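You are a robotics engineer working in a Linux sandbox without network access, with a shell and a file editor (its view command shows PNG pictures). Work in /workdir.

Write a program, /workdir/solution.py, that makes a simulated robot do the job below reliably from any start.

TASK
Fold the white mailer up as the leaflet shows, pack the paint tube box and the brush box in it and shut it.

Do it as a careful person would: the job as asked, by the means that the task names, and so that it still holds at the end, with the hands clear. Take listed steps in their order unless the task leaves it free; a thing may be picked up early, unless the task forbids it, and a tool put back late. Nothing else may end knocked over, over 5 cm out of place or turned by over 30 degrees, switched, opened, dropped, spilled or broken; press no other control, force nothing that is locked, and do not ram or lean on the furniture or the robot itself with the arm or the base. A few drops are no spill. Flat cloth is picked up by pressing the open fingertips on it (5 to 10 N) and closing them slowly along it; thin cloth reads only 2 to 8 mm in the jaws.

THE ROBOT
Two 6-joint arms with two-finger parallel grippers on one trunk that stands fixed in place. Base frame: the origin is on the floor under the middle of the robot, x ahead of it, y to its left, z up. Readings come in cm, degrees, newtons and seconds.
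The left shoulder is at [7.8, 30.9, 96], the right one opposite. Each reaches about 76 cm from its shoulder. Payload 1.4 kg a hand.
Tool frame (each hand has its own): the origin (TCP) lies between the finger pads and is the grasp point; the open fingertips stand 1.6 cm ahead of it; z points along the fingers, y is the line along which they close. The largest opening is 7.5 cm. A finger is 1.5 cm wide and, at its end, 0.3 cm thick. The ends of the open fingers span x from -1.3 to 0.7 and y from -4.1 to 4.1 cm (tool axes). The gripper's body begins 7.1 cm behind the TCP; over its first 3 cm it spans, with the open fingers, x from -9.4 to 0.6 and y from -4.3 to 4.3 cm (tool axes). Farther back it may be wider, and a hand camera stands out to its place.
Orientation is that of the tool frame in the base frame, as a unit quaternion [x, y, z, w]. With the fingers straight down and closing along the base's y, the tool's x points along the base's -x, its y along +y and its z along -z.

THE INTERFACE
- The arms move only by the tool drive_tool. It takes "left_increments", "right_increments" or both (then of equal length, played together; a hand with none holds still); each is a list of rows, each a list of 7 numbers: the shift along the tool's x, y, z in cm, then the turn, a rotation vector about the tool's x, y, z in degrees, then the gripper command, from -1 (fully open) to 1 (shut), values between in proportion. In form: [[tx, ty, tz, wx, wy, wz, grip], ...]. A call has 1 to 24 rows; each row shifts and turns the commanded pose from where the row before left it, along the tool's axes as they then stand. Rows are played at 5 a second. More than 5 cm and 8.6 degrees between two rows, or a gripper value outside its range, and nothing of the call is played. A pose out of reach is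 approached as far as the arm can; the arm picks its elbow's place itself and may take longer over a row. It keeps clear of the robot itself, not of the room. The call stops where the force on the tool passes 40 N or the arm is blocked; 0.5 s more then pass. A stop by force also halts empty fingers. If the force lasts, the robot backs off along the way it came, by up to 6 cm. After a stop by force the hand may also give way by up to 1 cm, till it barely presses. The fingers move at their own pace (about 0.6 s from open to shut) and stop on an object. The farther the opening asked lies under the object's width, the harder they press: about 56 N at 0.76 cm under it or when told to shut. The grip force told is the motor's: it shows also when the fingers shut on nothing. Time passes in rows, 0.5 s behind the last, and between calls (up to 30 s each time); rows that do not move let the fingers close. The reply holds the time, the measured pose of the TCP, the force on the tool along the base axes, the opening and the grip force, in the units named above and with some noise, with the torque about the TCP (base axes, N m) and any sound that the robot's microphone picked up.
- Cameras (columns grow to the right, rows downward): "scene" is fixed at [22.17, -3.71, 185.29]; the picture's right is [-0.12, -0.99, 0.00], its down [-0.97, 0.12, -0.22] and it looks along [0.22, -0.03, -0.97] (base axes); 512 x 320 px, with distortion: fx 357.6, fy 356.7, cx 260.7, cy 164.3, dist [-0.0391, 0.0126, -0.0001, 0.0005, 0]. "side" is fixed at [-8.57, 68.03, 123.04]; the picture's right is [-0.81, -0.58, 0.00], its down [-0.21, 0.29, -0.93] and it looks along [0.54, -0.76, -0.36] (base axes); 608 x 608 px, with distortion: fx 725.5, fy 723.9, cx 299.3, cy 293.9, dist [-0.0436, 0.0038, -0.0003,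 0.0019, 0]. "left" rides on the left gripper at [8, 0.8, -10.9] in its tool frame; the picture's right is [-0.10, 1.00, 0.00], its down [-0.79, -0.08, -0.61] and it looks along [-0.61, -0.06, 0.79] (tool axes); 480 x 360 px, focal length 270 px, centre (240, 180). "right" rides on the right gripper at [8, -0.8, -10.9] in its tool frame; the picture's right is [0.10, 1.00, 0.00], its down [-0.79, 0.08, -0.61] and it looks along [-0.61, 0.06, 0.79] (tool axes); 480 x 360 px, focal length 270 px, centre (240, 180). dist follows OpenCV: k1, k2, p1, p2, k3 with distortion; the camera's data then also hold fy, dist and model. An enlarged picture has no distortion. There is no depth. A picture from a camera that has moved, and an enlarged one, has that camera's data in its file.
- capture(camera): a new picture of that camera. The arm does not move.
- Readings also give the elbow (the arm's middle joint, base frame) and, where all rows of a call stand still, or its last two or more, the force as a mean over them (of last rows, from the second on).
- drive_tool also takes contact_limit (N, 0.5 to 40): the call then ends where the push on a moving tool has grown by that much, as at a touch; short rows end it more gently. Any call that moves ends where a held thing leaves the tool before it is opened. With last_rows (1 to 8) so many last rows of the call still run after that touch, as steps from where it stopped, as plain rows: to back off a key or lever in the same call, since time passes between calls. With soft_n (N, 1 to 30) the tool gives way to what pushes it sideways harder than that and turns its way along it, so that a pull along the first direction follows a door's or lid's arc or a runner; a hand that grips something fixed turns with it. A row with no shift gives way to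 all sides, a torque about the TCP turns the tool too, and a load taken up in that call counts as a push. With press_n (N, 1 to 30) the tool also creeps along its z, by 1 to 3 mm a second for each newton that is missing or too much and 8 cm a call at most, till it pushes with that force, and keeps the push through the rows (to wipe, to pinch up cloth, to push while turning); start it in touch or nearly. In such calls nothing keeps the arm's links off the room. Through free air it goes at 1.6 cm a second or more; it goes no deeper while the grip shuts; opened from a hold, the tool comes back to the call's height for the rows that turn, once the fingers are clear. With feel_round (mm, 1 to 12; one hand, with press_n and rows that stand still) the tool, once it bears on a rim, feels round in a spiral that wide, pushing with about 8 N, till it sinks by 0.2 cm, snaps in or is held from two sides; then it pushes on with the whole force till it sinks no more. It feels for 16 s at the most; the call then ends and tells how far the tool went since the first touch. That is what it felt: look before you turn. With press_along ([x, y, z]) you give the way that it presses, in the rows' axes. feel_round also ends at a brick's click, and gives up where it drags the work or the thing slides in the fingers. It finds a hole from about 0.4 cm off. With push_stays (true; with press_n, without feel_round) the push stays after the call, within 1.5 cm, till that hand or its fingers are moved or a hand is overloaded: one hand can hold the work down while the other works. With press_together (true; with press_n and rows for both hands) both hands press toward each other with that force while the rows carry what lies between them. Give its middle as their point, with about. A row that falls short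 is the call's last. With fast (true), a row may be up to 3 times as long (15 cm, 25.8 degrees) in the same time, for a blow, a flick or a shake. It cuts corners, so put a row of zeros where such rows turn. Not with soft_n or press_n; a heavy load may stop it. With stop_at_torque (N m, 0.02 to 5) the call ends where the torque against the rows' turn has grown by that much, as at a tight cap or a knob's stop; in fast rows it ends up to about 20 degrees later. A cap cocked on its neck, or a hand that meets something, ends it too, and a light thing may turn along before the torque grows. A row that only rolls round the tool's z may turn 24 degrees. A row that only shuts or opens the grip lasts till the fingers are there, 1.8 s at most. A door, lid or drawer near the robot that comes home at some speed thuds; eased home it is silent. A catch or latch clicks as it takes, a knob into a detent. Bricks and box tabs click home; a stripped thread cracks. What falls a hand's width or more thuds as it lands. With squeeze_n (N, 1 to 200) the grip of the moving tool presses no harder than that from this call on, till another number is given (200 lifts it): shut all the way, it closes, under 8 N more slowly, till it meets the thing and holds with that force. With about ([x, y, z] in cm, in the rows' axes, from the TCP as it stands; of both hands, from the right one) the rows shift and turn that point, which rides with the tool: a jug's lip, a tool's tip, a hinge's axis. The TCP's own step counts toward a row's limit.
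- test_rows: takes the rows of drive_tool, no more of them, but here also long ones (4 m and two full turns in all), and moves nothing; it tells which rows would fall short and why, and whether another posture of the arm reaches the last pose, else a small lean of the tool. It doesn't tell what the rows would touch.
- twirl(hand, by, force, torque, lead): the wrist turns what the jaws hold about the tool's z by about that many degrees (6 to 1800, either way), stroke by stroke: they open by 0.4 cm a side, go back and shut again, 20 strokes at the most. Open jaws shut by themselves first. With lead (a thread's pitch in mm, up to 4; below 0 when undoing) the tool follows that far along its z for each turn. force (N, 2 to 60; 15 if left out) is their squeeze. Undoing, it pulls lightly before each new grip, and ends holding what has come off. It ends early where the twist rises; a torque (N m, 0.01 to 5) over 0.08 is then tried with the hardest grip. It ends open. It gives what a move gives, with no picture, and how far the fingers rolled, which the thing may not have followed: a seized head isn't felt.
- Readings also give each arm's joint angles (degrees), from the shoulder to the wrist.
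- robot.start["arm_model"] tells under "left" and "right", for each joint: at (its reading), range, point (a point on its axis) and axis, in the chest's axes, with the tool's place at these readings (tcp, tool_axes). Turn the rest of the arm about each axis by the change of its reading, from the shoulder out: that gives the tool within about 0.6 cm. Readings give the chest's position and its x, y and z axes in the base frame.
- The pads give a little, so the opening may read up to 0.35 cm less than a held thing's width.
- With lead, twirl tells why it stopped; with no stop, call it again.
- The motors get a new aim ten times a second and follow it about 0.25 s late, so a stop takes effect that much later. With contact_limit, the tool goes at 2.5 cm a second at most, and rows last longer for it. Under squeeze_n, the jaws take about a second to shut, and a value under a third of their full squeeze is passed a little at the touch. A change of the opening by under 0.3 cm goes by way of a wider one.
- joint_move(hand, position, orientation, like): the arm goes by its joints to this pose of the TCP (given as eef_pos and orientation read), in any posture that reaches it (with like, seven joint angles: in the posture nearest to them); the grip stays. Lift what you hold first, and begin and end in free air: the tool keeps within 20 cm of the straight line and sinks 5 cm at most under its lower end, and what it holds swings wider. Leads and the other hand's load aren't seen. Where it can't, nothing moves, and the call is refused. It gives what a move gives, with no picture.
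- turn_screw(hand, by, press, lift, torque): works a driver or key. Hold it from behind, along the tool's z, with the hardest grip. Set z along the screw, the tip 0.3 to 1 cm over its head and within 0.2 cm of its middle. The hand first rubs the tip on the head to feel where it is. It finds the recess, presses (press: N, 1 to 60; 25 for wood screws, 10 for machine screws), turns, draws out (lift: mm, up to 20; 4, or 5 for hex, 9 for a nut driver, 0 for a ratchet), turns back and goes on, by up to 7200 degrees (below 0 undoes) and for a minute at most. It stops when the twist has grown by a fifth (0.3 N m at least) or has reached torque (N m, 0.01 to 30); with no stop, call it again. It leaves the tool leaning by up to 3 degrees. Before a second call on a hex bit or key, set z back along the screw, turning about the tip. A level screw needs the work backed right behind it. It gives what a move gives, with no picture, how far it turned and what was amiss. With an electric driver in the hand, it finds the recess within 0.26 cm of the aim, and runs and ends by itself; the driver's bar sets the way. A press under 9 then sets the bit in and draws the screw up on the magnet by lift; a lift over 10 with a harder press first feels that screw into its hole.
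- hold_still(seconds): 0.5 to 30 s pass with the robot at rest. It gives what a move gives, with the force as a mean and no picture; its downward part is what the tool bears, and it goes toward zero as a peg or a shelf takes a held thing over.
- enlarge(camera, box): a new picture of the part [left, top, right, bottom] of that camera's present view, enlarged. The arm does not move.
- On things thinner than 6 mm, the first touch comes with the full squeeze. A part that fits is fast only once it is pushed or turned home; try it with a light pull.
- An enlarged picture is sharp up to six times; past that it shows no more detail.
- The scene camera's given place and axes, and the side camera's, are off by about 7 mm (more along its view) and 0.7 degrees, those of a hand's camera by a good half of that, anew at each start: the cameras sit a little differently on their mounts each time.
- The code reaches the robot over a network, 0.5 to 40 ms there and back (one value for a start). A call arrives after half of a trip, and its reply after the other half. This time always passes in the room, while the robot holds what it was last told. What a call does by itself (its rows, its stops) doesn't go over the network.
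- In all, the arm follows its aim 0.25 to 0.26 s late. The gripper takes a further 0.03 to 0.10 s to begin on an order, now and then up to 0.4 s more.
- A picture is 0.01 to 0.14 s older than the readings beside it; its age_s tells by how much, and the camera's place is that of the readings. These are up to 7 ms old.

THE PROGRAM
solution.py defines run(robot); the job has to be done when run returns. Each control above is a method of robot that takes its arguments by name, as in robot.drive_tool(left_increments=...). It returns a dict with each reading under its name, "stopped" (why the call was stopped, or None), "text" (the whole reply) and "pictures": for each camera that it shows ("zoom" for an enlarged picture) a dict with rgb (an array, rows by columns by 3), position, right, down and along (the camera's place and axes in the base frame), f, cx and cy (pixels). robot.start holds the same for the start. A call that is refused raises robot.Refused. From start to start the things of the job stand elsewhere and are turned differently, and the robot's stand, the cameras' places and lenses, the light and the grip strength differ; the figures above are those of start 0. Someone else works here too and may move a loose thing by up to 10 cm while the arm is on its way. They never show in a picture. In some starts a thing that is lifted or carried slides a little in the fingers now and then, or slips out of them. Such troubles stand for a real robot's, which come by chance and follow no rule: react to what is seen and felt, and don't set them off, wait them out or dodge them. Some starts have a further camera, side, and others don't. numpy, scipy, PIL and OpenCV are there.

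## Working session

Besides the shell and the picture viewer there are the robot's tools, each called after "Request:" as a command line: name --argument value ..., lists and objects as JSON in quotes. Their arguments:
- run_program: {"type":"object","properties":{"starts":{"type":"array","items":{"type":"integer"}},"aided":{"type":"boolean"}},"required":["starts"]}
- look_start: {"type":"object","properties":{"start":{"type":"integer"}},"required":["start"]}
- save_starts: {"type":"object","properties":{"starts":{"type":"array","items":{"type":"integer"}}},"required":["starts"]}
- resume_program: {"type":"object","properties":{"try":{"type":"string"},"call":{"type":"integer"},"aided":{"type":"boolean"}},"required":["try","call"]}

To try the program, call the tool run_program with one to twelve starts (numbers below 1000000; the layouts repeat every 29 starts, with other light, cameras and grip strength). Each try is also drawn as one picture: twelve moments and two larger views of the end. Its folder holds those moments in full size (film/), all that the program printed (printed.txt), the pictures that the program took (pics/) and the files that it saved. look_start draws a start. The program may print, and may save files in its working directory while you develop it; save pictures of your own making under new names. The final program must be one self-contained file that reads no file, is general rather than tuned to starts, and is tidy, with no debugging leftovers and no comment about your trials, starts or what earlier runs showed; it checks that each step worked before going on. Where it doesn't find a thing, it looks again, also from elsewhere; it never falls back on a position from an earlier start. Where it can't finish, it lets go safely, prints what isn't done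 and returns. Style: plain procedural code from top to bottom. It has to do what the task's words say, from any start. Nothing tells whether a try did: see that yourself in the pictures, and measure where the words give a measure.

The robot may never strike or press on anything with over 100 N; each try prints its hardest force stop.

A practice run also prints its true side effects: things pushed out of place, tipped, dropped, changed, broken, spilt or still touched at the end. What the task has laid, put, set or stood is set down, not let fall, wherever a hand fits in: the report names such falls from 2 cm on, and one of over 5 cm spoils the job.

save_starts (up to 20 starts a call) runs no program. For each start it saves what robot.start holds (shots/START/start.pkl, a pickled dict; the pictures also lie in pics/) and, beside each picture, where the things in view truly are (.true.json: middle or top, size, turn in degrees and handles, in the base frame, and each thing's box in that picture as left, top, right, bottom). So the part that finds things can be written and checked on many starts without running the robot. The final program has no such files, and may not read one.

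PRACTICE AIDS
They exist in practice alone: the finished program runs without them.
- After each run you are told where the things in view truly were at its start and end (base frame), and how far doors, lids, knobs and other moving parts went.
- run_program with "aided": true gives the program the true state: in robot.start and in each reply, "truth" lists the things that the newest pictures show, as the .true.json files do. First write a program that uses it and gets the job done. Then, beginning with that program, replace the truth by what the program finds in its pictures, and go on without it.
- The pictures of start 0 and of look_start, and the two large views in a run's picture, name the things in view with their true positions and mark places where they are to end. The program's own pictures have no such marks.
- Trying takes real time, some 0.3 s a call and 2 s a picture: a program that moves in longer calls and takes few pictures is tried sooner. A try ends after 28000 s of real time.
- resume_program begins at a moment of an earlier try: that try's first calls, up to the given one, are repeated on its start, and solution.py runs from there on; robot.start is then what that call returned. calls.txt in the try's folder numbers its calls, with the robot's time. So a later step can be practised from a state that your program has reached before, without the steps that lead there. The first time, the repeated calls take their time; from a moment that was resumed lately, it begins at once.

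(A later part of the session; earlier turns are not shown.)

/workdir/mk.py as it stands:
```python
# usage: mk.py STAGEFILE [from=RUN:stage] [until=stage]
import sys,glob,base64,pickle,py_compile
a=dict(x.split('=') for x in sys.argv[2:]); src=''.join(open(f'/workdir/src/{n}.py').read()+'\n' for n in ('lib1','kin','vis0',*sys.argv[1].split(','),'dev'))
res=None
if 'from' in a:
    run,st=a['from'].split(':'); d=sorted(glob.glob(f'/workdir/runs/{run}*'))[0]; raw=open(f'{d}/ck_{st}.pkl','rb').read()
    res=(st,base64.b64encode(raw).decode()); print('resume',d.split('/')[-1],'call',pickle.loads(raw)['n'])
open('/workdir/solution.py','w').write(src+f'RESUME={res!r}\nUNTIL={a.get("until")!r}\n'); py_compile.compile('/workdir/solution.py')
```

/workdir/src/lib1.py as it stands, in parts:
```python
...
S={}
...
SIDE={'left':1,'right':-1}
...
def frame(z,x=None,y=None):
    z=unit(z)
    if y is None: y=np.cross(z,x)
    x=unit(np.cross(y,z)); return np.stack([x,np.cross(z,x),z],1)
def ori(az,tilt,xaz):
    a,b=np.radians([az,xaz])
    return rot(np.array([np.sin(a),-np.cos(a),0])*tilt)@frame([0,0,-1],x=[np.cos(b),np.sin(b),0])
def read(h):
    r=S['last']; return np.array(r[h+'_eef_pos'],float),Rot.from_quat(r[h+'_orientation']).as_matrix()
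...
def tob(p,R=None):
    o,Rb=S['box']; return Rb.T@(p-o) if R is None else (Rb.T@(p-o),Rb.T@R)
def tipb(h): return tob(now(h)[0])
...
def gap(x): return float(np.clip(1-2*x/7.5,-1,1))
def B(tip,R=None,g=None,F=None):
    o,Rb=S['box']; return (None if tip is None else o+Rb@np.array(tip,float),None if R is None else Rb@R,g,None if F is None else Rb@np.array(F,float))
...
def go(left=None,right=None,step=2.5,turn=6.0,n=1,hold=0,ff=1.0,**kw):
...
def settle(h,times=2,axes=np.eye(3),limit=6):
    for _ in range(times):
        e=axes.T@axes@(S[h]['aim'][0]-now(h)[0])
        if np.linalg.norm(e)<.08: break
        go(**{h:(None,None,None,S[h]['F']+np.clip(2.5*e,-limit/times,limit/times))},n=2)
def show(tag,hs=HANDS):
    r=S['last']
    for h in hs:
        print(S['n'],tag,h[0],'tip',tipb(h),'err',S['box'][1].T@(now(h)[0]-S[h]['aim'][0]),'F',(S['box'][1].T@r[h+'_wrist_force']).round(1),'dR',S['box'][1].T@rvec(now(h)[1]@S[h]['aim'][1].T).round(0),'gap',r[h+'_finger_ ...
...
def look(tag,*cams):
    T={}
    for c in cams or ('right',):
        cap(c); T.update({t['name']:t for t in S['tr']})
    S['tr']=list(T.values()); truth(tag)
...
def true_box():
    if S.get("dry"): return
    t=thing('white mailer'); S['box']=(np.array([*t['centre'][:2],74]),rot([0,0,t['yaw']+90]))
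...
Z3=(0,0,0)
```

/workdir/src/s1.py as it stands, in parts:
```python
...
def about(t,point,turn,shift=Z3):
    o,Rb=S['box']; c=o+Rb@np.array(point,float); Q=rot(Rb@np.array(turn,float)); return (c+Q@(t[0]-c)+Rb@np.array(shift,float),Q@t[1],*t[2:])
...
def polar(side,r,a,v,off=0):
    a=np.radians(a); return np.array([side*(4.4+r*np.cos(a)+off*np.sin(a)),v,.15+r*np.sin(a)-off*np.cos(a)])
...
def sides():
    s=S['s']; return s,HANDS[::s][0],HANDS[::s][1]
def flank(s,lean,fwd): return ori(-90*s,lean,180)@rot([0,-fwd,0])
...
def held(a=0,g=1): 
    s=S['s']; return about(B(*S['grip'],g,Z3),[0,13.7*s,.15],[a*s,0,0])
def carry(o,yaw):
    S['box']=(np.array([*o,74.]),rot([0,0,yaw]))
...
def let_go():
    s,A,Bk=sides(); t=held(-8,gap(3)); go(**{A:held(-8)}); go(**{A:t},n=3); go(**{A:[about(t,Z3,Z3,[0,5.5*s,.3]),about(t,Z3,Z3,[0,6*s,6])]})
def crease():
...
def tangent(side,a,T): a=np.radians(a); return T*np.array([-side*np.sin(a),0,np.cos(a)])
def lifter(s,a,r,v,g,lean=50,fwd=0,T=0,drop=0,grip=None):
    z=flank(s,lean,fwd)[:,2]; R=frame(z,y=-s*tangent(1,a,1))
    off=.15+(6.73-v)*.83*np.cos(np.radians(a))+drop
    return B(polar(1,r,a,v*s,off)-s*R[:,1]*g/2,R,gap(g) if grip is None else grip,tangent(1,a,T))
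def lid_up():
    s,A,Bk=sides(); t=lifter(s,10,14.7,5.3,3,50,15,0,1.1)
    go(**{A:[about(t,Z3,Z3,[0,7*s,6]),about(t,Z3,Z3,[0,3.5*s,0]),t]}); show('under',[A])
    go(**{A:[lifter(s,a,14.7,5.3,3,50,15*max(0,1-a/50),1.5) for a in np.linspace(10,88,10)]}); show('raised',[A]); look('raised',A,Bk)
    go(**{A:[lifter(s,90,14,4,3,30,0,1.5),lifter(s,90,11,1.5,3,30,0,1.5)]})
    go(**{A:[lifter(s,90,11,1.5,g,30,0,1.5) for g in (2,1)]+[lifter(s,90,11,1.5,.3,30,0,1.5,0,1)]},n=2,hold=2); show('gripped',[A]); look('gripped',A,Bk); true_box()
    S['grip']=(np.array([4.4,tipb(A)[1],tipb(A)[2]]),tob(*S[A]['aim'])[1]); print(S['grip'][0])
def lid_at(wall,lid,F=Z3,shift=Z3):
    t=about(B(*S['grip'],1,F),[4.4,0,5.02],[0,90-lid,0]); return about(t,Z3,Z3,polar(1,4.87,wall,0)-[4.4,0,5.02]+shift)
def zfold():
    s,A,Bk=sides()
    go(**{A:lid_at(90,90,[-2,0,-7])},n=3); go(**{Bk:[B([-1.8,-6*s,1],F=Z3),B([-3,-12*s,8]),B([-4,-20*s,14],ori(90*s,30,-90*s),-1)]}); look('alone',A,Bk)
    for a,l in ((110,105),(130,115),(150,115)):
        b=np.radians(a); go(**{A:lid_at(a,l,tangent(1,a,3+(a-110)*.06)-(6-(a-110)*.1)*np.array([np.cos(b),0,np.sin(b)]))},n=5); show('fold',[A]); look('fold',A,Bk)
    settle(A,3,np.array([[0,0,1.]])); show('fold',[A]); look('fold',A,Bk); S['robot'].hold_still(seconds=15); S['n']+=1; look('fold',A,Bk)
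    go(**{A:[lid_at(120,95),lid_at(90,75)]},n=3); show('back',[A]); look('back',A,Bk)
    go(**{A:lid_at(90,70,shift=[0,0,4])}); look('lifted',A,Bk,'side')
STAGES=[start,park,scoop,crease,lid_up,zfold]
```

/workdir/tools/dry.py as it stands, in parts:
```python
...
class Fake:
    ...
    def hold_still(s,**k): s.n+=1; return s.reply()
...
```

View /workdir/runs/031_start0/film.png

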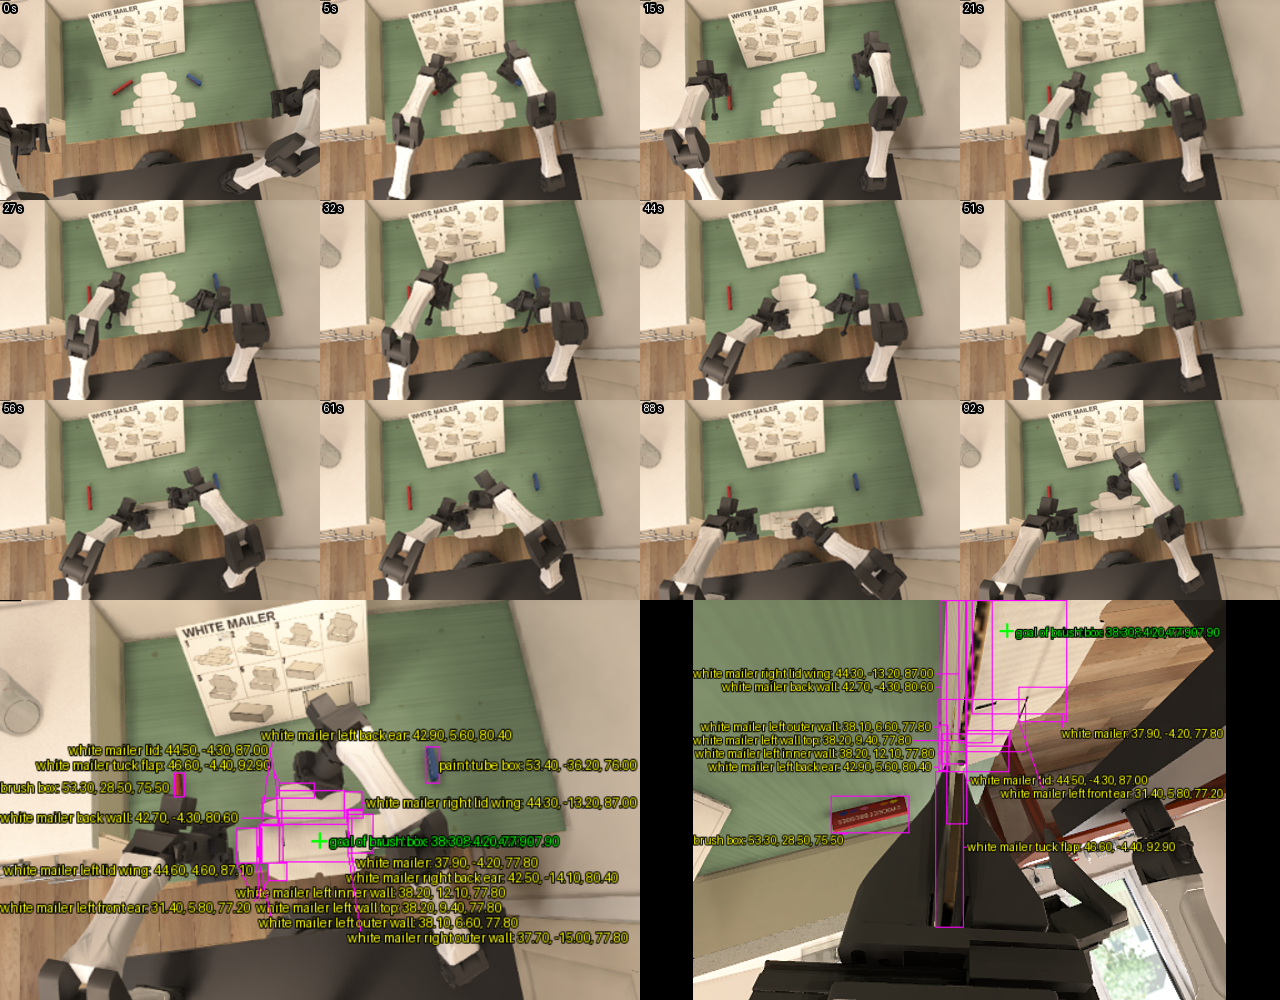

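```bash
cd /workdir && head -c 3500 runs/031_start0/printed.txt; ls runs/031_start0/pics | tail -20; cat tools/geo.py
```

```text
== start at call 0, t=0
right [ 55.9 -25.3  75.8] 0 6
left [56.6 11.4 74.8] 0 15
3 grip l tip [15.1 16.5  0.6] err [-0.1 -0.  -0.2] F [-0.6 -0.3 -0.3] dR [0. 0. 0.] gap 2.4 0.1 m25
3 grip r tip [ 15.2 -20.1   1.9] err [0.1 0.  0.1] F [ 1.3 -0.9 -0.8] dR [0. 0. 0.] gap 2.4 0.0 m19
8 parked  [([41.1, -4.9, 74.1], -91.0, 0)]
[([53.4, -36.2, 76.0], -180.0, 90), ([53.3, 28.5, 75.5], 0.0, 90)]
== park at call 8, t=15
11 touch l tip [ 1.5 17.   0.2] err [-0.1 -0.3 -0.1] F [-2.1  2.5  1.7] dR [0. 0. 0.] gap 3.01 1.4 m42
11 touch r tip [  1.7 -17.3   0.3] err [ 0.1 -0.   0.1] F [-1.1 -2.9  0.6] dR [ 0.  0. -1.] gap 3.05 1.0 m42
13 under l tip [ 1.5 17.7  0.2] err [-0.1  0.4 -0.1] F [-1.2  5.   0.4] dR [1. 0. 0.] gap 3.08 2.1 m41
13 under r tip [  3.  -14.9   1.6] err [ 0.9 -1.3 -0. ] F [ 0.3 -5.1  0.9] dR [-2. -1. -2.] gap 3.04 1.1 m40
14 shut l tip [ 1.5 17.   0.2] err [-0.1 -0.2 -0.1] F [-1.7  1.5  0.6] dR [0. 0. 0.] gap 3.01 0.8 m42
14 shut r tip [  2.8 -14.7   1.1] err [ 0.7 -0.2  0.5] F [-1.  -0.7  2.1] dR [ 0. -1. -1.] gap 0.19 56.1 m41
17 held Lbe=1 Lfe=1 Rin=21 Rout=2 Rtop=16 [([40.4, -4.9, 74.2], -91.0, 0)]
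== scoop at call 17, t=32
18 up r tip [  5.  -14.6   2. ] err [0.5 0.1 0.8] F [-1.4 -0.4  2.1] dR [ 1. -1.  0.] gap 0.21 55.9 m46
20 up back=31 Lbe=1 Lfe=1 Rin=22 Rwing=1 Rout=2 Rtop=15 [([42.1, -5.0, 78.1], -90.0, 42)]
24 down back=12 Lbe=1 Lwing=1 Rin=22 Rwing=1 Rout=3 Rtop=14 [([39.0, -4.1, 74.2], -91.0, 0)]
26 press l tip [-1.8  6.3  0.4] err [-0.   0.3  0.1] F [-0.3 -0.3 12. ] dR [0. 0. 0.] gap 4.02 0.0 m56
28 pressed back=12 front=1 Lbe=1 Lfe=1 Rin=22 Rout=4 Rtop=14 [([39.0, -4.1, 74.1], -91.0, 0)]
33 free back=12 front=1 Lbe=1 Lfe=1 Lwing=1 Rin=10 Rout=1 Rtop=5 [([38.9, -4.1, 74.1], -91.0, 0)]
== crease at call 33, t=48
34 under r tip [19.2 -4.4  1.6] err [-0.1 -0.1  0.1] F [-3.1 -0.2  1.4] dR [0. 0. 0.] gap 2.98 0.3 m44
35 raised r tip [ 3.4 -5.6 14.6] err [-0.2 -0.3 -0.3] F [ 1.6  0.  -0.4] dR [-1.  1.  0.] gap 3.03 0.1 m40
37 raised back=82 front=1 Lbe=1 Lfe=1 Lwing=1 Lout=1 lid=10 Rwing=1 tuck flap=2 [([38.9, -4.2, 74.1], -91.0, 0)]
39 gripped r tip [ 4.5 -1.9 11.2] err [ 0.1 -0.4  0.1] F [-0.1 -0.1  0.4] dR [-1. -0.  0.] gap 0.25 55.6 m46
41 gripped back=88 front=1 Lbe=1 Lfe=1 Lwing=1 Lout=1 lid=2 Rwing=1 tuck flap=-1 [([38.8, -4.2, 74.1], -92.0, 0)]
[ 4.4 -1.7 11.2]
== lid_up at call 41, t=60
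45 alone back=88 front=1 Lbe=1 Lwing=1 lid=3 Rwing=1 Rout=1 Rtop=5 tuck flap=-1 [([38.7, -4.2, 74.1], -91.0, 0)]
46 fold r tip [ 1.5 -1.9 10.8] err [ 0.3 -0.2  0.1] F [2.7 2.4 7.8] dR [ 0. -1.  0.] gap 0.25 55.7 m57
48 fold back=103 front=1 Lbe=1 Lwing=1 lid=3 Rwing=1 Rout=1 Rtop=5 tuck flap=-1 [([38.6, -4.3, 74.2], -90.0, 0)]
49 fold r tip [-0.8 -1.8 10. ] err [ 0.6 -0.1  0.5] F [ 0.5 -0.6  7.6] dR [ 0. -1.  0.] gap 0.25 56.0 m42
51 fold back=116 front=1 Lbe=1 Lwing=1 lid=1 Rwing=1 Rout=1 Rtop=5 tuck flap=-1 [([38.5, -4.3, 74.1], -90.0, 0)]
52 fold r tip [-1.5 -1.7  9.4] err [0.9 0.  1.2] F [-4.9 -2.5 15.6] dR [ 0.1 -3.   0. ] gap 0.25 55.9 m38
54 fold back=125 front=1 Lbe=1 Lwing=1 lid=-6 Rwing=1 Rout=1 Rtop=5 tuck flap=-1 [([38.7, -4.2, 74.1], -91.0, 0)]
57 fold r tip [-2.2 -2.   8.6] err [ 0.2 -0.3  0.5] F [-5.3 -3.1 16.4] dR [-1. -1.  0.] gap 0.23 56.0 m38
59 fold back=137 front=1 Lbe=-2 Lfe=1 Lwing=1 lid=-19 Rbe=-2 Rwing=1 Rtop=5 tuck flap=-1 [([38.7, -4.2, 74.1], -91.0, 0)]
62 fold back=141 front=1 Lbe=-9 Lfe=1 Lwing=1 lid=-24 Rbe=-9 Rwing=1 Rtop=5 tuck flap=-1 [([38.8, -4.1, 74.1], -91.0, 0)]
63 back r tip [ 6.  -2.  11.1] e065_left.json
065_left.png
069_right.json
069_right.png
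070_left.json
070_left.png
073_right.json
073_right.png
074_left.json
074_left.png
076_right.json
076_right.png
077_left.json
077_left.png
079_right.json
079_right.png
080_left.json
080_left.png
081_side.json
081_side.png
import json,glob,sys,os
for f in ('lib1','kin','vis0'): exec(open(f'/workdir/src/{f}.py').read())
from scipy.spatial import ConvexHull
def load(path):
    c=json.load(open(path[:-4]+'.json'))
    for k in ('position','right','down','along'): c[k]=np.array(c[k],float)
    c['rgb']=cv2.imread(path)[:,:,::-1].copy()
    return c
def save(name,ims,cols=2):
    if not isinstance(ims,list): ims=[ims]
    h=max(i.shape[0] for i in ims); w=max(i.shape[1] for i in ims); cols=min(cols,len(ims))
    M=np.full((h*((len(ims)+cols-1)//cols),w*cols,3),255,np.uint8)
    for k,i in enumerate(ims): M[k//cols*h:k//cols*h+i.shape[0],k%cols*w:k%cols*w+i.shape[1]]=i
    cv2.imwrite('/workdir/v/'+name+'.png',M[:,:,::-1])
def boxv(x,y,z): return np.array([[a,b,c] for a in x for b in y for c in z],float)
def cyl(a,b,r,n=10):
    a,b=np.array(a,float),np.array(b,float); F=frame(b-a,x=[.3,.5,.8]); t=np.arange(n)*2*np.pi/n
    ring=r*(np.cos(t)[:,None]*F[:,0]+np.sin(t)[:,None]*F[:,1]); return np.vstack([a+ring,b+ring])
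def hand_parts(h,g):
    P={}
    lev=[(1.45,-.6,.25),(-.85,-2.6,.5),(-4,-5.5,1.5),(-6,-9.4,2.),(-7.1,-9.4,2.)]
    for s in (1,-1):
        for i,(a,b) in enumerate(zip(lev,lev[1:])):
            P['f%+d_%d'%(s,i)]=np.array([[x,s*(g/2+y),z] for z,x0,t in (a,b) for x in (x0,.6) for y in (0,t)])
    P['body']=boxv((-9.4,.6),(-4.3,4.3),(-10.1,-7.1))
    P['motor']=cyl((-4.45,0,-10.1),(-4.45,0,-19),3.2)
    s=SIDE[h]; ax=frame([-.61,-.06*s,.79],y=[-.1*s,1,0]); cam=np.array([8,.8*s,-10.9])
    P['cam']=boxv((-1.4,1.4),(-1.4,1.4),(-2.8,0))@ax.T+cam
    P['boom']=cyl((-2,0,-13),cam-1.4*ax[:,2],.6,6)
    return P
def arm_parts(h,p,R):
    q,m=ik(h,p,R); s=SIDE[h]; yaw=np.radians(-s*q[0]); e=np.array([np.cos(yaw),np.sin(yaw),0])
    way=lambda a:np.sin(np.radians(a))*e+[0,0,np.cos(np.radians(a))]
    A=np.array([6,30*s,96])+2*e; E=A+26.4*way(q[1]); V=E+25.22*way(q[1]+q[2]-13.77); W=V+7.4*way(q[1]+q[2]+q[3])
    return {'upper':cyl(A,E,3.2),'fore':cyl(E,V,3.2),'wrist':cyl(V,W,3.5),'block':cyl(W,W+10.5*way(q[1]+q[2]+q[3]-90),3.2)}
def parts(h,p,R,g,arm=True):
    P={k:p+v@R.T for k,v in hand_parts(h,g).items()}
    if arm: P.update(arm_parts(h,p,R))
    return P
def wire(im,c,P,col,up=1):
    for v in P.values():
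        if ((v-c['position'])@c['along']).min()<1: continue
        q=proj(c,v)*up; cv2.polylines(im,[cv2.convexHull(q.astype(np.float32)).astype(np.int32)],True,col,1,cv2.LINE_AA)
    return im
from functools import lru_cache
def surf(v,step=.6):
    H=ConvexHull(v); out=[v]
    for t in H.simplices:
        a,b,c=v[t]; n=int(max(np.linalg.norm(b-a),np.linalg.norm(c-a),np.linalg.norm(c-b))/step)+1
        i,j=np.mgrid[:n+1,:n+1]; k=i+j<=n; out.append(a+i[k,None]/n*(b-a)+j[k,None]/n*(c-a))
    p=np.vstack(out); return p[np.unique(np.round(p/(step*.7)),axis=0,return_index=True)[1]]
@lru_cache(None)
def hand_geo(h,g):
    P=hand_parts(h,g); pts=[np.vstack([v,surf(v,.25 if k.endswith('_0') else .45 if k[0]=='f' else .8)]) for k,v in P.items()]
    return np.vstack(pts),np.concatenate([[k]*len(p) for k,p in zip(P,pts)]),{k:np.unique(ConvexHull(v).equations.round(5),axis=0) for k,v in P.items()}
def seg_of(h,p,R):
    q,m=ik(h,p,R); s=SIDE[h]; yaw=np.radians(-s*q[0]); e=np.array([np.cos(yaw),np.sin(yaw),0])
    way=lambda a:np.sin(np.radians(a))*e+[0,0,np.cos(np.radians(a))]
    A=np.array([6,30*s,96])+2*e; E=A+26.4*way(q[1]); V=E+25.22*way(q[1]+q[2]-13.77); d=way(q[1]+q[2]+q[3]); W=V+7.4*d
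    out=way(q[1]+q[2]+q[3]-90)
    return np.array([V,(V+W)/2,W,W+4*out,W+7.5*out,V+(E-V)*.25,V+(E-V)*.5])
def hand_hand(A,Bb):
    (pa,Ra,ga),(pb,Rb,gb)=A,Bb
    Pa,Na,_=hand_geo('left',round(ga,1)); Pb,Nb,Eb=hand_geo('right',round(gb,1))
    X=(pa+Pa@Ra.T-pb)@Rb; best=(99,'')
    for k,E in Eb.items():
        d=(X@E[:,:3].T+E[:,3]).max(1); i=d.argmin()
        if d[i]<best[0]: best=(d[i],Na[i]+'/'+k)
    wa,wb=seg_of('left',pa,Ra),seg_of('right',pb,Rb)
    for w,P,nm in ((wa,pb+Pb[::3]@Rb.T,'wristL'),(wb,pa+Pa[::3]@Ra.T,'wristR')):
        d=np.linalg.norm(w[:,None]-P,axis=2).min()-3.6
        if d<best[0]: best=(d,nm)
    d=np.linalg.norm(wa[:,None]-wb,axis=2).min()-7.2
    return (d,'wrists') if d<best[0] else best
def hand_body(h,p,R,g):
    P=np.vstack([p+hand_geo(h,round(g,1))[0][::2]@R.T]); d=np.maximum(P[:,0]-13,np.abs(P[:,2]-90.5)-1.5).min()
    w=seg_of(h,p,R); return min(d,(np.hypot(np.maximum(w[:,0]-13,0),np.maximum(np.abs(w[:,2]-90.5)-1.5,0))-3.6).min())
def hand_table(h,p,R,g):
    P,N,_=hand_geo(h,round(g,1)); z=(p+P@R.T)[:,2]-74; k=np.array([not n.endswith('_0') for n in N]); return z[k].min()
def hand_card(h,p,R,g,ang,o,Rb,skip=()):
    P,N,_=hand_geo(h,round(g,1)); X=(p+P@R.T-o)@Rb; out={}
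    for k,(Rk,t) in place(ang).items():
        if k in skip: continue
        Y=(X-t)@Rk; Q=np.array(PANELS[k][3]); near=(np.abs(Y[:,2])<2)&(Y[:,:2]>Q.min(0)-2).all(1)&(Y[:,:2]<Q.max(0)+2).all(1)
        if not near.any(): continue
        Y=Y[near]; a=Q[:,None]; e=np.roll(Q,-1,0)[:,None]-a
        s=(((Y[:,:2]-a)*e).sum(2)/(e*e).sum(2)).clip(0,1); d2=np.linalg.norm(Y[:,:2]-a-s[...,None]*e,axis=2).min(0)
        d2=np.where(inside(Q,Y[:,:2]),-d2,d2); dz=np.abs(Y[:,2])-.15
        d=np.where((d2>0)&(dz>0),np.hypot(d2,dz),np.maximum(d2,dz)); i=d.argmin(); out[k]=(round(float(d[i]),2),N[near][i])
    W=(seg_of(h,p,R)-o)@Rb
    for k,(Rk,t) in place(ang).items():
        if k in skip: continue
        Y=(W-t)@Rk; Q=np.array(PANELS[k][3]); a=Q[:,None]; e=np.roll(Q,-1,0)[:,None]-a
        s=(((Y[:,:2]-a)*e).sum(2)/(e*e).sum(2)).clip(0,1); d2=np.linalg.norm(Y[:,:2]-a-s[...,None]*e,axis=2).min(0)
        d=np.hypot(np.where(inside(Q,Y[:,:2]),0,d2),Y[:,2]).min()-3.6
        if d<out.get(k,(2,))[0]: out[k]=(round(float(d),2),'wrist')
    return {k:(v[0],str(v[1])) for k,v in out.items()}
def check(tag,ang,x=44,yaw=0,y=0,lim=1.5,**T):
    o,Rb=np.array([x,y,74.]),rot([0,0,yaw]); P={}; s=tag
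    for h,(tip,R,g) in T.items():
        S[h]={'cal':np.zeros(12)}; R=Rb@R; tip=o+Rb@np.array(tip,float); P[h]=(tip-R@TIP,R,g)
        s+=' | %s room %.1f tab %.1f '%(h[0],room(h,tip,R),hand_table(h,*P[h]))+' '.join('%s:%.1f(%s)'%(k,*v) for k,v in hand_card(h,*P[h],ang,o,Rb).items() if v[0]<lim)
    if len(P)==2: s+=' | hh %.1f %s'%hand_hand(P['left'],P['right'])
    print(s); return P,ang,o,Rb
def render(hands,ang,o,Rb,eye,at=(0,0,4),f=1100,size=(480,400),extra=()):
    eye=o+Rb@np.array(eye,float); F=frame(o+Rb@np.array(at,float)-eye,y=[0.001,0,-1]); W,H=size
    c=dict(position=eye,right=F[:,0],down=F[:,1],along=F[:,2],f=f,cx=W/2,cy=H/2)
    im=np.full((H,W,3),(150,190,150),np.float32); zb=np.full((H,W),1e9); yy,xx=np.mgrid[:H,:W]
    ray=np.stack([(xx-W/2)/f,(yy-H/2)/f,np.ones((H,W))],-1)@F.T
    def poly(V,col,edge=False):
        if ((V-eye)@F[:,2]).min()<3: return
        n=np.cross(V-V.mean(0),np.roll(V,-1,0)-V.mean(0)).sum(0)
        if np.linalg.norm(n)<1e-9: return
        n=unit(n); q=np.round(proj(c,V)*16).astype(np.int32); x0,y0=np.clip(q.min(0)//16-1,0,[W,H]); x1,y1=np.clip(q.max(0)//16+2,0,[W,H])
        if x1<=x0 or y1<=y0: return
        m=np.zeros((y1-y0,x1-x0),np.uint8); qq=[q-[x0*16,y0*16]]; cv2.fillPoly(m,qq,1,shift=4)
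        if edge: cv2.polylines(m,qq,True,2,1,shift=4)
        z=((V[0]-eye)@n)/(ray[y0:y1,x0:x1]@n+1e-9); k=(m>0)&(z<zb[y0:y1,x0:x1])&(z>0)
        zb[y0:y1,x0:x1][k]=z[k]; sh=.55+.45*abs(n@unit([-.4,.3,.85])); im[y0:y1,x0:x1][k]=np.array(col)*sh; im[y0:y1,x0:x1][k&(m==2)]=60
    for k,(R,t) in place(ang).items():
        for w in (-.15,.15): poly(o+(np.c_[np.array(PANELS[k][3]),np.full(len(PANELS[k][3]),w)]@R.T+t)@Rb.T,(255,250,235) if w>0 else (235,215,170),True)
    todo=[(v,(90,120,255) if h=='left' else (255,110,90)) for h,(p,R,g) in hands.items() for v in parts(h,p,R,g).values()]+list(extra)
    for v,col in todo:
        Hh=ConvexHull(v)
        for t,e in zip(Hh.simplices,Hh.equations):
            if e[:3]@eye+e[3]>0: poly(v[t],col)
    return im.clip(0,255).astype(np.uint8)
```

```bash
cd /workdir && cat src/vis0.py src/kin.py && cat tools/dry.py
```

```text
from scipy.optimize import least_squares
def mirror(P): return [(u,-v) for u,v in P[::-1]]
def both(P): return P+mirror(P)
EAR=[(4.75,8.0),(4.75,11.55),(5.15,11.95),(7.5,11.95),(8.95,9.45),(9.02,8.0)]
PANELS={'floor':(None,None,None,both([(-4.4,8.3),(4.4,8.3)])),
 'front':('floor',(-4.4,0),(0,1),both([(-8.2,0.2),(-8.5,0.8),(-9.27,1.08),(-9.27,8.0),(-4.4,8.0)])),
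 'back':('floor',(4.4,0),(0,-1),both([(4.4,8.0),(9.3,8.0)])),
 'lid':('back',(9.3,0),(0,-1),both([(9.3,7.27),(17.8,7.27)])),
 'tuck':('lid',(17.8,0),(0,-1),both([(17.8,6.73),(19.9,6.73),(20.7,6.6),(21.4,6.1),(21.9,5.4),(22.05,4.6)]))}
for _s,_n in ((1,'L'),(-1,'R')):
    _f=(lambda P:P) if _s>0 else mirror
    PANELS['fear'+_n]=('front',(0,8.0*_s),(_s,0),_f([(-u,v) for u,v in EAR[::-1]]))
    PANELS['bear'+_n]=('back',(0,8.0*_s),(_s,0),_f(EAR))
    PANELS['outer'+_n]=('floor',(0,8.3*_s),(_s,0),_f([(-4.4,8.3),(-4.53,9.0),(-4.53,13.25),(4.53,13.25),(4.53,9.0),(4.4,8.3)]))
    PANELS['top'+_n]=('outer'+_n,(0,13.25*_s),(_s,0),_f([(-4.12,13.25),(-4.1,13.9),(4.1,13.9),(4.12,13.25)]))
    PANELS['inner'+_n]=('top'+_n,(0,13.9*_s),(_s,0),_f([(-4.1,13.9),(-3.8,18.55),(-1.1,18.55),(-0.85,18.85),(0.85,18.85),(1.1,18.55),(3.8,18.55),(4.1,13.9)]))
    PANELS['wing'+_n]=('lid',(0,7.27*_s),(_s,0),_f([(9.55,7.27),(9.62,7.75),(9.95,8.5),(10.5,9.25),(11.2,9.95),(12.1,10.6),(13.1,11.2),(15.7,11.2),(17.05,7.27)]))
SLOTS=[[(-1.08,7.88),(-1.08,7.42),(1.08,7.42),(1.08,7.88)]]
SLOTS.append(mirror(SLOTS[0]))
def place(ang):
    T={'floor':(np.eye(3),np.array([0,0,.15]))}
    for k,(par,pt,ax,_) in PANELS.items():
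        if par:
            R,t=T[par]; Q=rot(np.array([*ax,0.])*ang.get(k,0)); c=np.array([*pt,0.])
            T[k]=(R@Q,t+R@(c-Q@c))
    return T
def inside(P,q):
    P=np.array(P); a=P[:,None]; b=np.roll(P,-1,0)[:,None]
    cr=(a[...,1]>q[:,1])!=(b[...,1]>q[:,1])
    x=a[...,0]+(q[:,1]-a[...,1])*(b[...,0]-a[...,0])/np.where(cr,b[...,1]-a[...,1],1)
    return (cr&(q[:,0]<x)).sum(0)%2==1
def samples(step=0.35):
    out={}
    for k,(par,_,_,P) in PANELS.items():
        rows=[]
        for Q in [P]+(SLOTS if par is None else []):
            Q=np.array(Q,float)
            for a,b in zip(Q,np.roll(Q,-1,0)):
                L=np.linalg.norm(b-a); d=(b-a)/L; n=max(1,int(L/step))
                for t in (np.arange(n)+.5)/n:
                    if L>1.2 and min(t,1-t)*L<.2: continue
                    rows.append([*(a+t*(b-a)),-d[1],d[0]])
        rows=np.array(rows); free=np.ones(len(rows),bool)
        for k2 in PANELS:
            if k2!=k and (PANELS[k2][0]==k or par==k2): free&=~inside(PANELS[k2][3],rows[:,:2]+.05*rows[:,2:])
        out[k]=rows[free]
    return out
EDGES=samples()
def seen_edges(ang,eye,names=None):
    T=place(ang); P=[];N=[];K=[];F=[]
    for k in names or PANELS:
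        R,t=T[k]; e=EDGES[k]
        if not len(e): continue
        face=.15*np.sign((R.T@(eye-t))[2])
        f=np.c_[e[:,:2],np.full(len(e),face)]; p=f@R.T+t; ok=np.ones(len(e),bool)
        for k2 in PANELS:
            if k2==k: continue
            R2,t2=T[k2]; a=R2.T@(eye-t2); b=(p-t2)@R2
            for w in (-.14,.14):
                s=(w-a[2])/(b[:,2]-a[2]+1e-9)
                ok&=~((s>0)&(s<.995)&inside(PANELS[k2][3],(a+s[:,None]*(b-a))[:,:2]))
        P.append(p[ok]);N.append(np.c_[e[ok,2:],np.zeros(ok.sum())]@R.T);K+=[k]*ok.sum();F.append(f[ok])
    return np.vstack(P),np.vstack(N),np.array(K),np.vstack(F)
def grab(im,q):
    return cv2.remap(im,(q[...,0]-.5).astype(np.float32),(q[...,1]-.5).astype(np.float32),cv2.INTER_LINEAR,borderMode=cv2.BORDER_CONSTANT,borderValue=np.nan)
def cam_in(c,o,Rb):
    d=dict(c); d['position']=Rb.T@(c['position']-o)
    for k in ('right','down','along'): d[k]=Rb.T@c[k]
    return d
def nudged(c,x,piv):
    Q=rot(x[3:6]); d=dict(c); d['position']=piv+Q@(c['position']-piv)+x[:3]
    for k in ('right','down','along'): d[k]=Q@c[k]
    return d
def fit_cam(c,ang,piv,names=None,ranges=(30,20,12,8,5,3,3),prior=(1,1,1,4,4,4),x0=None):
    im=c['rgb'].astype(np.float32); g=cv2.GaussianBlur(im[...,0]*.6+im[...,2]*.4,(0,0),.7)
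    white=np.percentile(g,97)
    x=np.zeros(6) if x0 is None else np.array(x0,float)
    for r in ranges:
        cc=nudged(c,x,piv); P,N,K,_=seen_edges(ang,cc['position'],names)
        ok=(P-cc['position'])@cc['along']>2; P,N=P[ok],N[ok]
        q=proj(cc,P); t=proj(cc,P+.05*np.cross(N,[0,0,1])+1e-4)-q; n=proj(cc,P+.05*N)-q
        n=np.c_[-t[:,1],t[:,0]]*np.sign(-t[:,1]*n[:,0]+t[:,0]*n[:,1])[:,None]; n/=np.linalg.norm(n,axis=1)[:,None]
        s=np.arange(-r-2,r+2.01,.5); pr=grab(g,q[:,None]+s[None,:,None]*n[:,None])
        d=np.nan_to_num(pr[:,:-4]-pr[:,4:]); d*=np.nan_to_num(pr[:,:-4])>.6*white
        d=np.minimum(d,1e3)*(1-.5*np.abs(s[2:-2])/r)
        j=d.argmax(1).clip(1,d.shape[1]-2); i=np.arange(len(j)); best=d[i,j]
        off=s[2:-2][j]+.25*(d[i,j-1]-d[i,j+1])/(d[i,j-1]+d[i,j+1]-2*best-1e-6)
        ok=(best>.08*white)&(np.abs(off)<r)&(np.nan_to_num(pr[i,np.minimum(j+9,len(s)-1)])>.33*white)|(best>.1*white)&(r<6)&(np.abs(off)<r)&(np.nan_to_num(pr[:,-1])>.3*white)
        P,n,m=P[ok],n[ok],(q+off[:,None]*n)[ok]
        sc=max(.5,r/6)
        def res(x):
            e=((proj(nudged(c,x,piv),P)-m)*n).sum(1)/sc
            return np.r_[e/np.sqrt(1+np.abs(e))*.5,x/np.array(prior)]
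        x=least_squares(res,x,max_nfev=15).x
    e=((proj(nudged(c,x,piv),P)-m)*n).sum(1)
    return x,nudged(c,x,piv),(len(e),float(np.mean(np.abs(e)<1)),float(np.median(np.abs(e)))),m
def draw(c,ang,up=2,pts=None):
    im=cv2.resize(c['rgb'],None,fx=up,fy=up,interpolation=cv2.INTER_CUBIC)
    P=seen_edges(ang,c['position'])[0]; P=P[(P-c['position'])@c['along']>2]
    for q in proj(c,P): cv2.circle(im,(int(q[0]*up),int(q[1]*up)),1,(255,0,0),-1)
    if pts is not None:
        for q in pts: cv2.circle(im,(int(q[0]*up),int(q[1]*up)),1,(0,0,255),-1)
    return im
def apexes(c,p,R):
    g=c['rgb'][...,1].astype(np.float32); out=[]
    for y in (-3.85,3.85):
        q=proj(c,p+R@[.6,y,1.3]); x0,y0=int(q[0])-30,int(q[1])-30
        w=cv2.resize(g[y0:y0+70,x0:x0+60],None,fx=5,fy=5,interpolation=cv2.INTER_CUBIC)
        th=(np.percentile(w[-60:],20)+np.percentile(w[:100],25))/2
        for it in range(3):
            n,lab=cv2.connectedComponents((w<th).astype(np.uint8))
            k=np.bincount(lab[-1],minlength=n); k[0]=0; r,cc=np.nonzero(lab==k.argmax())
            top=r.min(); col=cc[r<top+8].mean()
            if top<25 or k.max()==0: return None
            th=(np.percentile(w[top-25:top+10,max(0,int(col)-25):int(col)+25],35)+np.median(w[r[r<top+40],cc[r<top+40]]))/2
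        out.append([x0+(col+.5)/5,y0+top/5])
    return np.array(out)
APEX=np.array([.6,3.86,1.3])
def mount(c,p,R):
    m=apexes(c,p,R)
    if m is None: return None
    P=p+(APEX*[[1,-1,1],[1,1,1]])@R.T
    s=least_squares(lambda x:(proj(c,P-R@x)-m).ravel(),np.zeros(3))
    return s.x,np.abs(s.fun).max()
LIM=np.array([[-148,173],[-88,118],[2,175],[-88,88],[2,178],[-118,118]],float)
def ik(h,p,R):
    s=1 if h=='left' else -1
    W=np.asarray(p,float)-4.45*R[:,0]-16.62*R[:,2]-[6,30*s,96]
    yaw=np.arctan2(W[1],W[0]); e=np.array([np.cos(yaw),np.sin(yaw),0]); n=np.array([-e[1],e[0],0])
    z=R[:,2]; a=np.arctan2(z@e,z[2])%(2*np.pi); d=np.sin(a)*e+[0,0,np.cos(a)]
    r,hh=(W-7.4*d)@e-2.0,(W-7.4*d)[2]
    L=np.hypot(r,hh); c=(L*L-26.4**2-25.22**2)/(2*26.4*25.22)
    el=np.arccos(np.clip(c,-1,1))
    q2=np.arctan2(r,hh)-np.arctan2(25.22*np.sin(el),26.4+25.22*np.cos(el))
    q4=np.degrees(el)+13.77; q2=np.degrees(q2)
    x0=np.cross(n,d); q7=np.degrees(np.arctan2(R[:,0]@np.cross(z,x0),R[:,0]@x0))
    q=np.array([-s*np.degrees(yaw),q2,q4,np.degrees(a)-q2-q4,90+s*np.degrees(np.arcsin(z@n)),-s*q7])
    m=min((q-LIM[:,0]).min(),(LIM[:,1]-q).min(),(51.62-L)*10)
    return q,m
def fk(h,q):
    s=1 if h=='left' else -1
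    yaw=np.radians(-s*q[0]); e=np.array([np.cos(yaw),np.sin(yaw),0]); n=np.array([-e[1],e[0],0])
    way=lambda a:np.sin(np.radians(a))*e+[0,0,np.cos(np.radians(a))]
    d=way(q[1]+q[2]+q[3]); W=np.array([6,30*s,96])+2*e+26.4*way(q[1])+25.22*way(q[1]+q[2]-13.77)+7.4*d
    b=np.radians(s*(q[4]-90)); z=np.cos(b)*d+np.sin(b)*n
    x=rot(-s*q[5]*z)@np.cross(n,d); R=np.stack([x,np.cross(z,x),z],1)
    return W+4.45*x+16.62*z,R
# dry run of solution.py against a kinematic stand-in: reach, hand-hand, trunk and table clearances per call
import sys
exec(open('/workdir/tools/geo.py').read())
def where():
    f=sys._getframe()
    while f and not (f.f_back and f.f_back.f_code.co_name=='run'): f=f.f_back
    return '%s:%d'%(f.f_code.co_name,f.f_lineno-f.f_code.co_firstlineno)
class Fake:
    class Refused(Exception): pass
    def __init__(s,n):
        s.start=pickle.load(open(f'/workdir/shots/{n}/start.pkl','rb')); s.start['truth']=json.load(open(f'/workdir/shots/{n}/pics/000_scene.true.json'))['things']
        s.P={h:[np.array(s.start[h+'_eef_pos']),Rot.from_quat(s.start[h+'_orientation']).as_matrix(),7.5] for h in HANDS}; s.n=0; s.log=[]
    def reply(s):
        r={'stopped':None,'text':'','truth':s.start['truth'],'clock':0}
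        for h,(p,R,g) in s.P.items(): r.update({h+'_eef_pos':p,h+'_orientation':Rot.from_matrix(R).as_quat(),h+'_finger_gap':g,h+'_wrist_force':np.zeros(3),h+'_grip_force':0})
        return r
    def drive_tool(s,**kw):
        s.n+=1; w={'hh':(99,''),'body':99,'table':99,'reach':99}
        for i in range(max(len(kw.get(h+'_increments',[])) for h in HANDS)):
            for h in HANDS:
                if h+'_increments' in kw:
                    r=np.array(kw[h+'_increments'][i]); p,R,g=s.P[h]; assert np.linalg.norm(r[:3])<=5 and np.linalg.norm(r[3:6])<=8.6,r
                    s.P[h]=[p+R@r[:3],R@rot(r[3:6]),(1-r[6])*3.75]
                    w['body']=min(w['body'],hand_body(h,*s.P[h])); w['table']=min(w['table'],hand_table(h,*s.P[h])); w['reach']=min(w['reach'],ik(h,*s.P[h][:2])[1])
            w['hh']=min(w['hh'],hand_hand(s.P['left'],s.P['right']))
        if w['hh'][0]<2 or w['body']<2 or w['table']<.5 or w['reach']<4: print('  !!',where(),'hh %.1f %s'%w['hh'],'body %.1f table %.1f reach %.0f'%(w['body'],w['table'],w['reach']))
        s.log.append({h:tuple(v) for h,v in s.P.items()})
        return s.reply()
    def hold_still(s,**k): s.n+=1; return s.reply()
    def capture(s,camera): s.n+=1; return dict(s.reply(),pictures={camera:s.start['pictures'][camera]})
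if __name__=='__main__':
    G={}; exec(open('/workdir/solution.py').read(),G); G['print']=lambda *a,**k:None; G['KP']=1e9; G['RESUME']=None; G['S']['dry']=0; tb=G['true_box']; G['true_box']=lambda:(tb(),G['S'].update(dry=1)); G['checkpoint']=lambda n:print('==',n); G['calib']=lambda h,*a,**k:G['S'][h].update(mount=np.zeros(3))
    G['run'](Fake(int(sys.argv[1]) if sys.argv[1:] else 0))
```

```bash
cd /workdir && python3 - <<'E'
s=open('src/s1.py').read()
head=s[:s.index('def lid_up():')].replace("t=held(-8,gap(3)); go(**{A:held(-8)}); ","t=held(0,gap(3)); ")
new='''def lid_up():
    s,A,Bk=sides(); t=lifter(s,10,14.7,5.3,3,50,15,0,1.1)
    go(**{A:[about(t,Z3,Z3,[0,7*s,6]),about(t,Z3,Z3,[0,3.5*s,0]),t]}); show('under',[A])
    go(**{A:[lifter(s,a,14.7,5.3,3,50,15*max(0,1-a/50),1.5) for a in np.linspace(10,88,10)]}); show('raised',[A])
    go(**{A:[lifter(s,90,13,4,3,52,0,1.5),lifter(s,90,11.2,1.5,3,55,0,1.5)]})
    go(**{A:[lifter(s,90,11.2,1.5,g,55,0,1.5) for g in (2,1)]+[lifter(s,90,11.2,1.5,.3,55,0,1.5,0,1)]},n=2,hold=2); show('gripped',[A]); look('gripped',A,Bk); true_box()
    S['grip']=(np.array([4.4,tipb(A)[1],tipb(A)[2]]),tob(*S[A]['aim'])[1]); print(S['grip'][0])
def lid_at(wall,lid,F=Z3,shift=Z3):
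    t=about(B(*S['grip'],1,F),[4.4,0,5.02],[0,90-lid,0]); return about(t,Z3,Z3,polar(1,4.87,wall,0)-[4.4,0,5.02]+shift)
def wait(t): S['robot'].hold_still(seconds=t); S['n']+=1
def zfold():
    s,A,Bk=sides()
    go(**{A:lid_at(90,90,[-2,0,-7])},n=3); go(**{Bk:[B([-1.8,-6*s,1],F=Z3),B([-3,-12*s,8]),B([-4,-20*s,14],ori(90*s,30,-90*s),-1)]})
    for a,l in ((110,105),(130,118),(148,120)):
        b=np.radians(a); go(**{A:lid_at(a,l,tangent(1,a,3+(a-110)*.06)-(6-(a-110)*.1)*np.array([np.cos(b),0,np.sin(b)]))},n=5)
    settle(A,3,np.array([[0,0,1.]])); show('fold',[A]); look('fold',A,Bk); wait(25); look('fold',A,Bk)
    go(**{A:[lid_at(120,100),lid_at(80,72)]},n=3); go(**{A:lid_at(80,72,shift=[0,0,2])}); look('lifted',A,Bk)
    carry([44,0],0); go(**{A:[lid_at(80,72,shift=[0,0,2]),hold_down()]}); look('station',A,Bk); true_box(); show('station',[A])
def hold_down(wall=82,lid=76,N=10): return lid_at(wall,lid,[-N*np.cos(np.radians(wall)),0,-N])
def plane(t,a,lean,flip=1):
    l=np.radians(lean); t,a=np.array(t,float),np.array(a,float); return frame(-np.sin(l)*t-np.cos(l)*a,x=flip*(np.cos(l)*t-np.sin(l)*a))
def upw(side,a): a=np.radians(a); return np.array([side*np.cos(a),0,np.sin(a)])
def front_at(s,a,g,off=0,r=2.7,tool=None,F=Z3,grip=None,lean=42):
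    tool=a if tool is None else tool
    return B(polar(-1,r,a,3*s)+off*tangent(-1,tool,1),plane([0,s,0],upw(-1,tool),lean),gap(g) if grip is None else grip,F)
def front():
    s,A,Bk=sides(); s=-s
    t=front_at(s,45,6,1.1); go(**{A:lid_at(78,68,shift=[0,0,3.3]),Bk:[about(t,Z3,Z3,[-5,5*s,8]),about(t,Z3,Z3,[-5,2*s,.5])]}); look('lifted',A,Bk)
    go(**{Bk:t}); show('straddle'); look('straddle',Bk)
    go(**{A:[lid_at(78,68,shift=[0,0,z]) for z in (2,1,0)]+[hold_down(N=5)],Bk:[front_at(s,45,4.5,.5),front_at(s,45,3,.1),front_at(s,45,1.5),front_at(s,45,.3,grip=1)]},n=3,hold=3); show('gripped'); look('gripped',A,Bk)
    go(**{A:hold_down(),Bk:[front_at(s,a,.3,grip=1) for a in (55,65,75,85,95,103)]}); show('up'); look('up',A,Bk)
    go(**{Bk:[front_at(s,103,g,g/2-.15,F=tangent(-1,103,3)) for g in (1,2.2)]},n=2)
    go(**{Bk:[front_at(s,a,2.2,.95,r,tool,tangent(-1,a,3.5)) for a,r,tool in ((105,3.5,95),(118,3.7,90),(130,3.7,90),(140,3.7,90))]},n=3); show('over'); look('over',A,Bk)
    settle(Bk,3,np.array([[0,0,1.]]),5); show('over',[Bk]); look('over',A,Bk); wait(25); look('over',A,Bk)
    go(**{Bk:[front_at(s,a,3,g,3.7,90) for a,g in ((115,1.3),(85,.5))]+[front_at(s,85,3,0,7,90)]},n=3); look('rest',A,Bk); true_box()
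def wrap(h,o,t,n,a,lean,flip,pinch,g=3.4,keep=False):
    o,t,n,a=[np.array(x,float) for x in (o,t,n,a)]; R=plane(t,a,lean,flip); z=R[:,2]
    def P(T,N,g=g,back=0,grip=None): return B(o+T*t+(N-g/2)*n-back*z,R,gap(g) if grip is None else grip,Z3)
    go(**{h:[P(2.7,-1.5,.6,6),P(2.7,-1.5,.6)]})
    go(**{h:[P(2.7,-.5,.6),P(2.5,1,2),P(1.5,2.4),P(-2.6,2.4)]},n=3); show('wrapped',[h]); look('wrapped',h)
    go(**{h:[P(-2.6,1.4,2),P(-2.6,.6,.9),P(-2.6,.45,.6,grip=1)]},n=2,hold=pinch); show('pinched',[h])
    if not keep: go(**{h:[P(-2.6,1.4,2),P(-2.6,2.4),P(1,2.6),P(3,2.6,back=5)]},n=2); look('rest',h)
def ear(h,side,wall):
    s=SIDE[h]; wrap(h,polar(side,2.2,wall,8*s),[0,s,0],tangent(side,wall,1),upw(side,wall),*((40,1) if side<0 else (52,-1)),2)
def fear():
    s,A,Bk=sides(); ear(Bk,-1,78)
def bear():
    s,A,Bk=sides(); go(**{A:hold_down(88,78),Bk:[B([-2,-18*s,12]),B([2,-18*s,10],flank(-s,45,0))]}); ear(Bk,1,88)
STAGES=[start,park,scoop,crease,lid_up,zfold,front,fear,bear]
'''
open('src/s2.py','w').write(head+new)
E
python3 mk.py s2 && python3 tools/dry.py 0
```

```text
== start
== park
== scoop
  !! crease:5 hh 12.4 f-1_0/f+1_0 body 12.2 table -0.1 reach 37
== crease
== lid_up
== zfold
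  !! front:2 hh 12.0 f+1_2/body body 0.0 table 2.9 reach 0
  !! front:3 hh 9.1 f+1_0/f-1_0 body 1.7 table 2.2 reach 15
  !! front:4 hh 8.6 f+1_0/f-1_0 body 3.5 table 2.1 reach 0
== front
== fear
  !! bear:1 hh 13.9 f-1_0/f+1_0 body 21.8 table -0.6 reach 22
  !! bear:1 hh 8.9 f-1_0/f+1_0 body 22.5 table 0.4 reach 10
  !! bear:1 hh 9.6 f-1_0/f+1_0 body 22.7 table -0.1 reach 11
== bear
```

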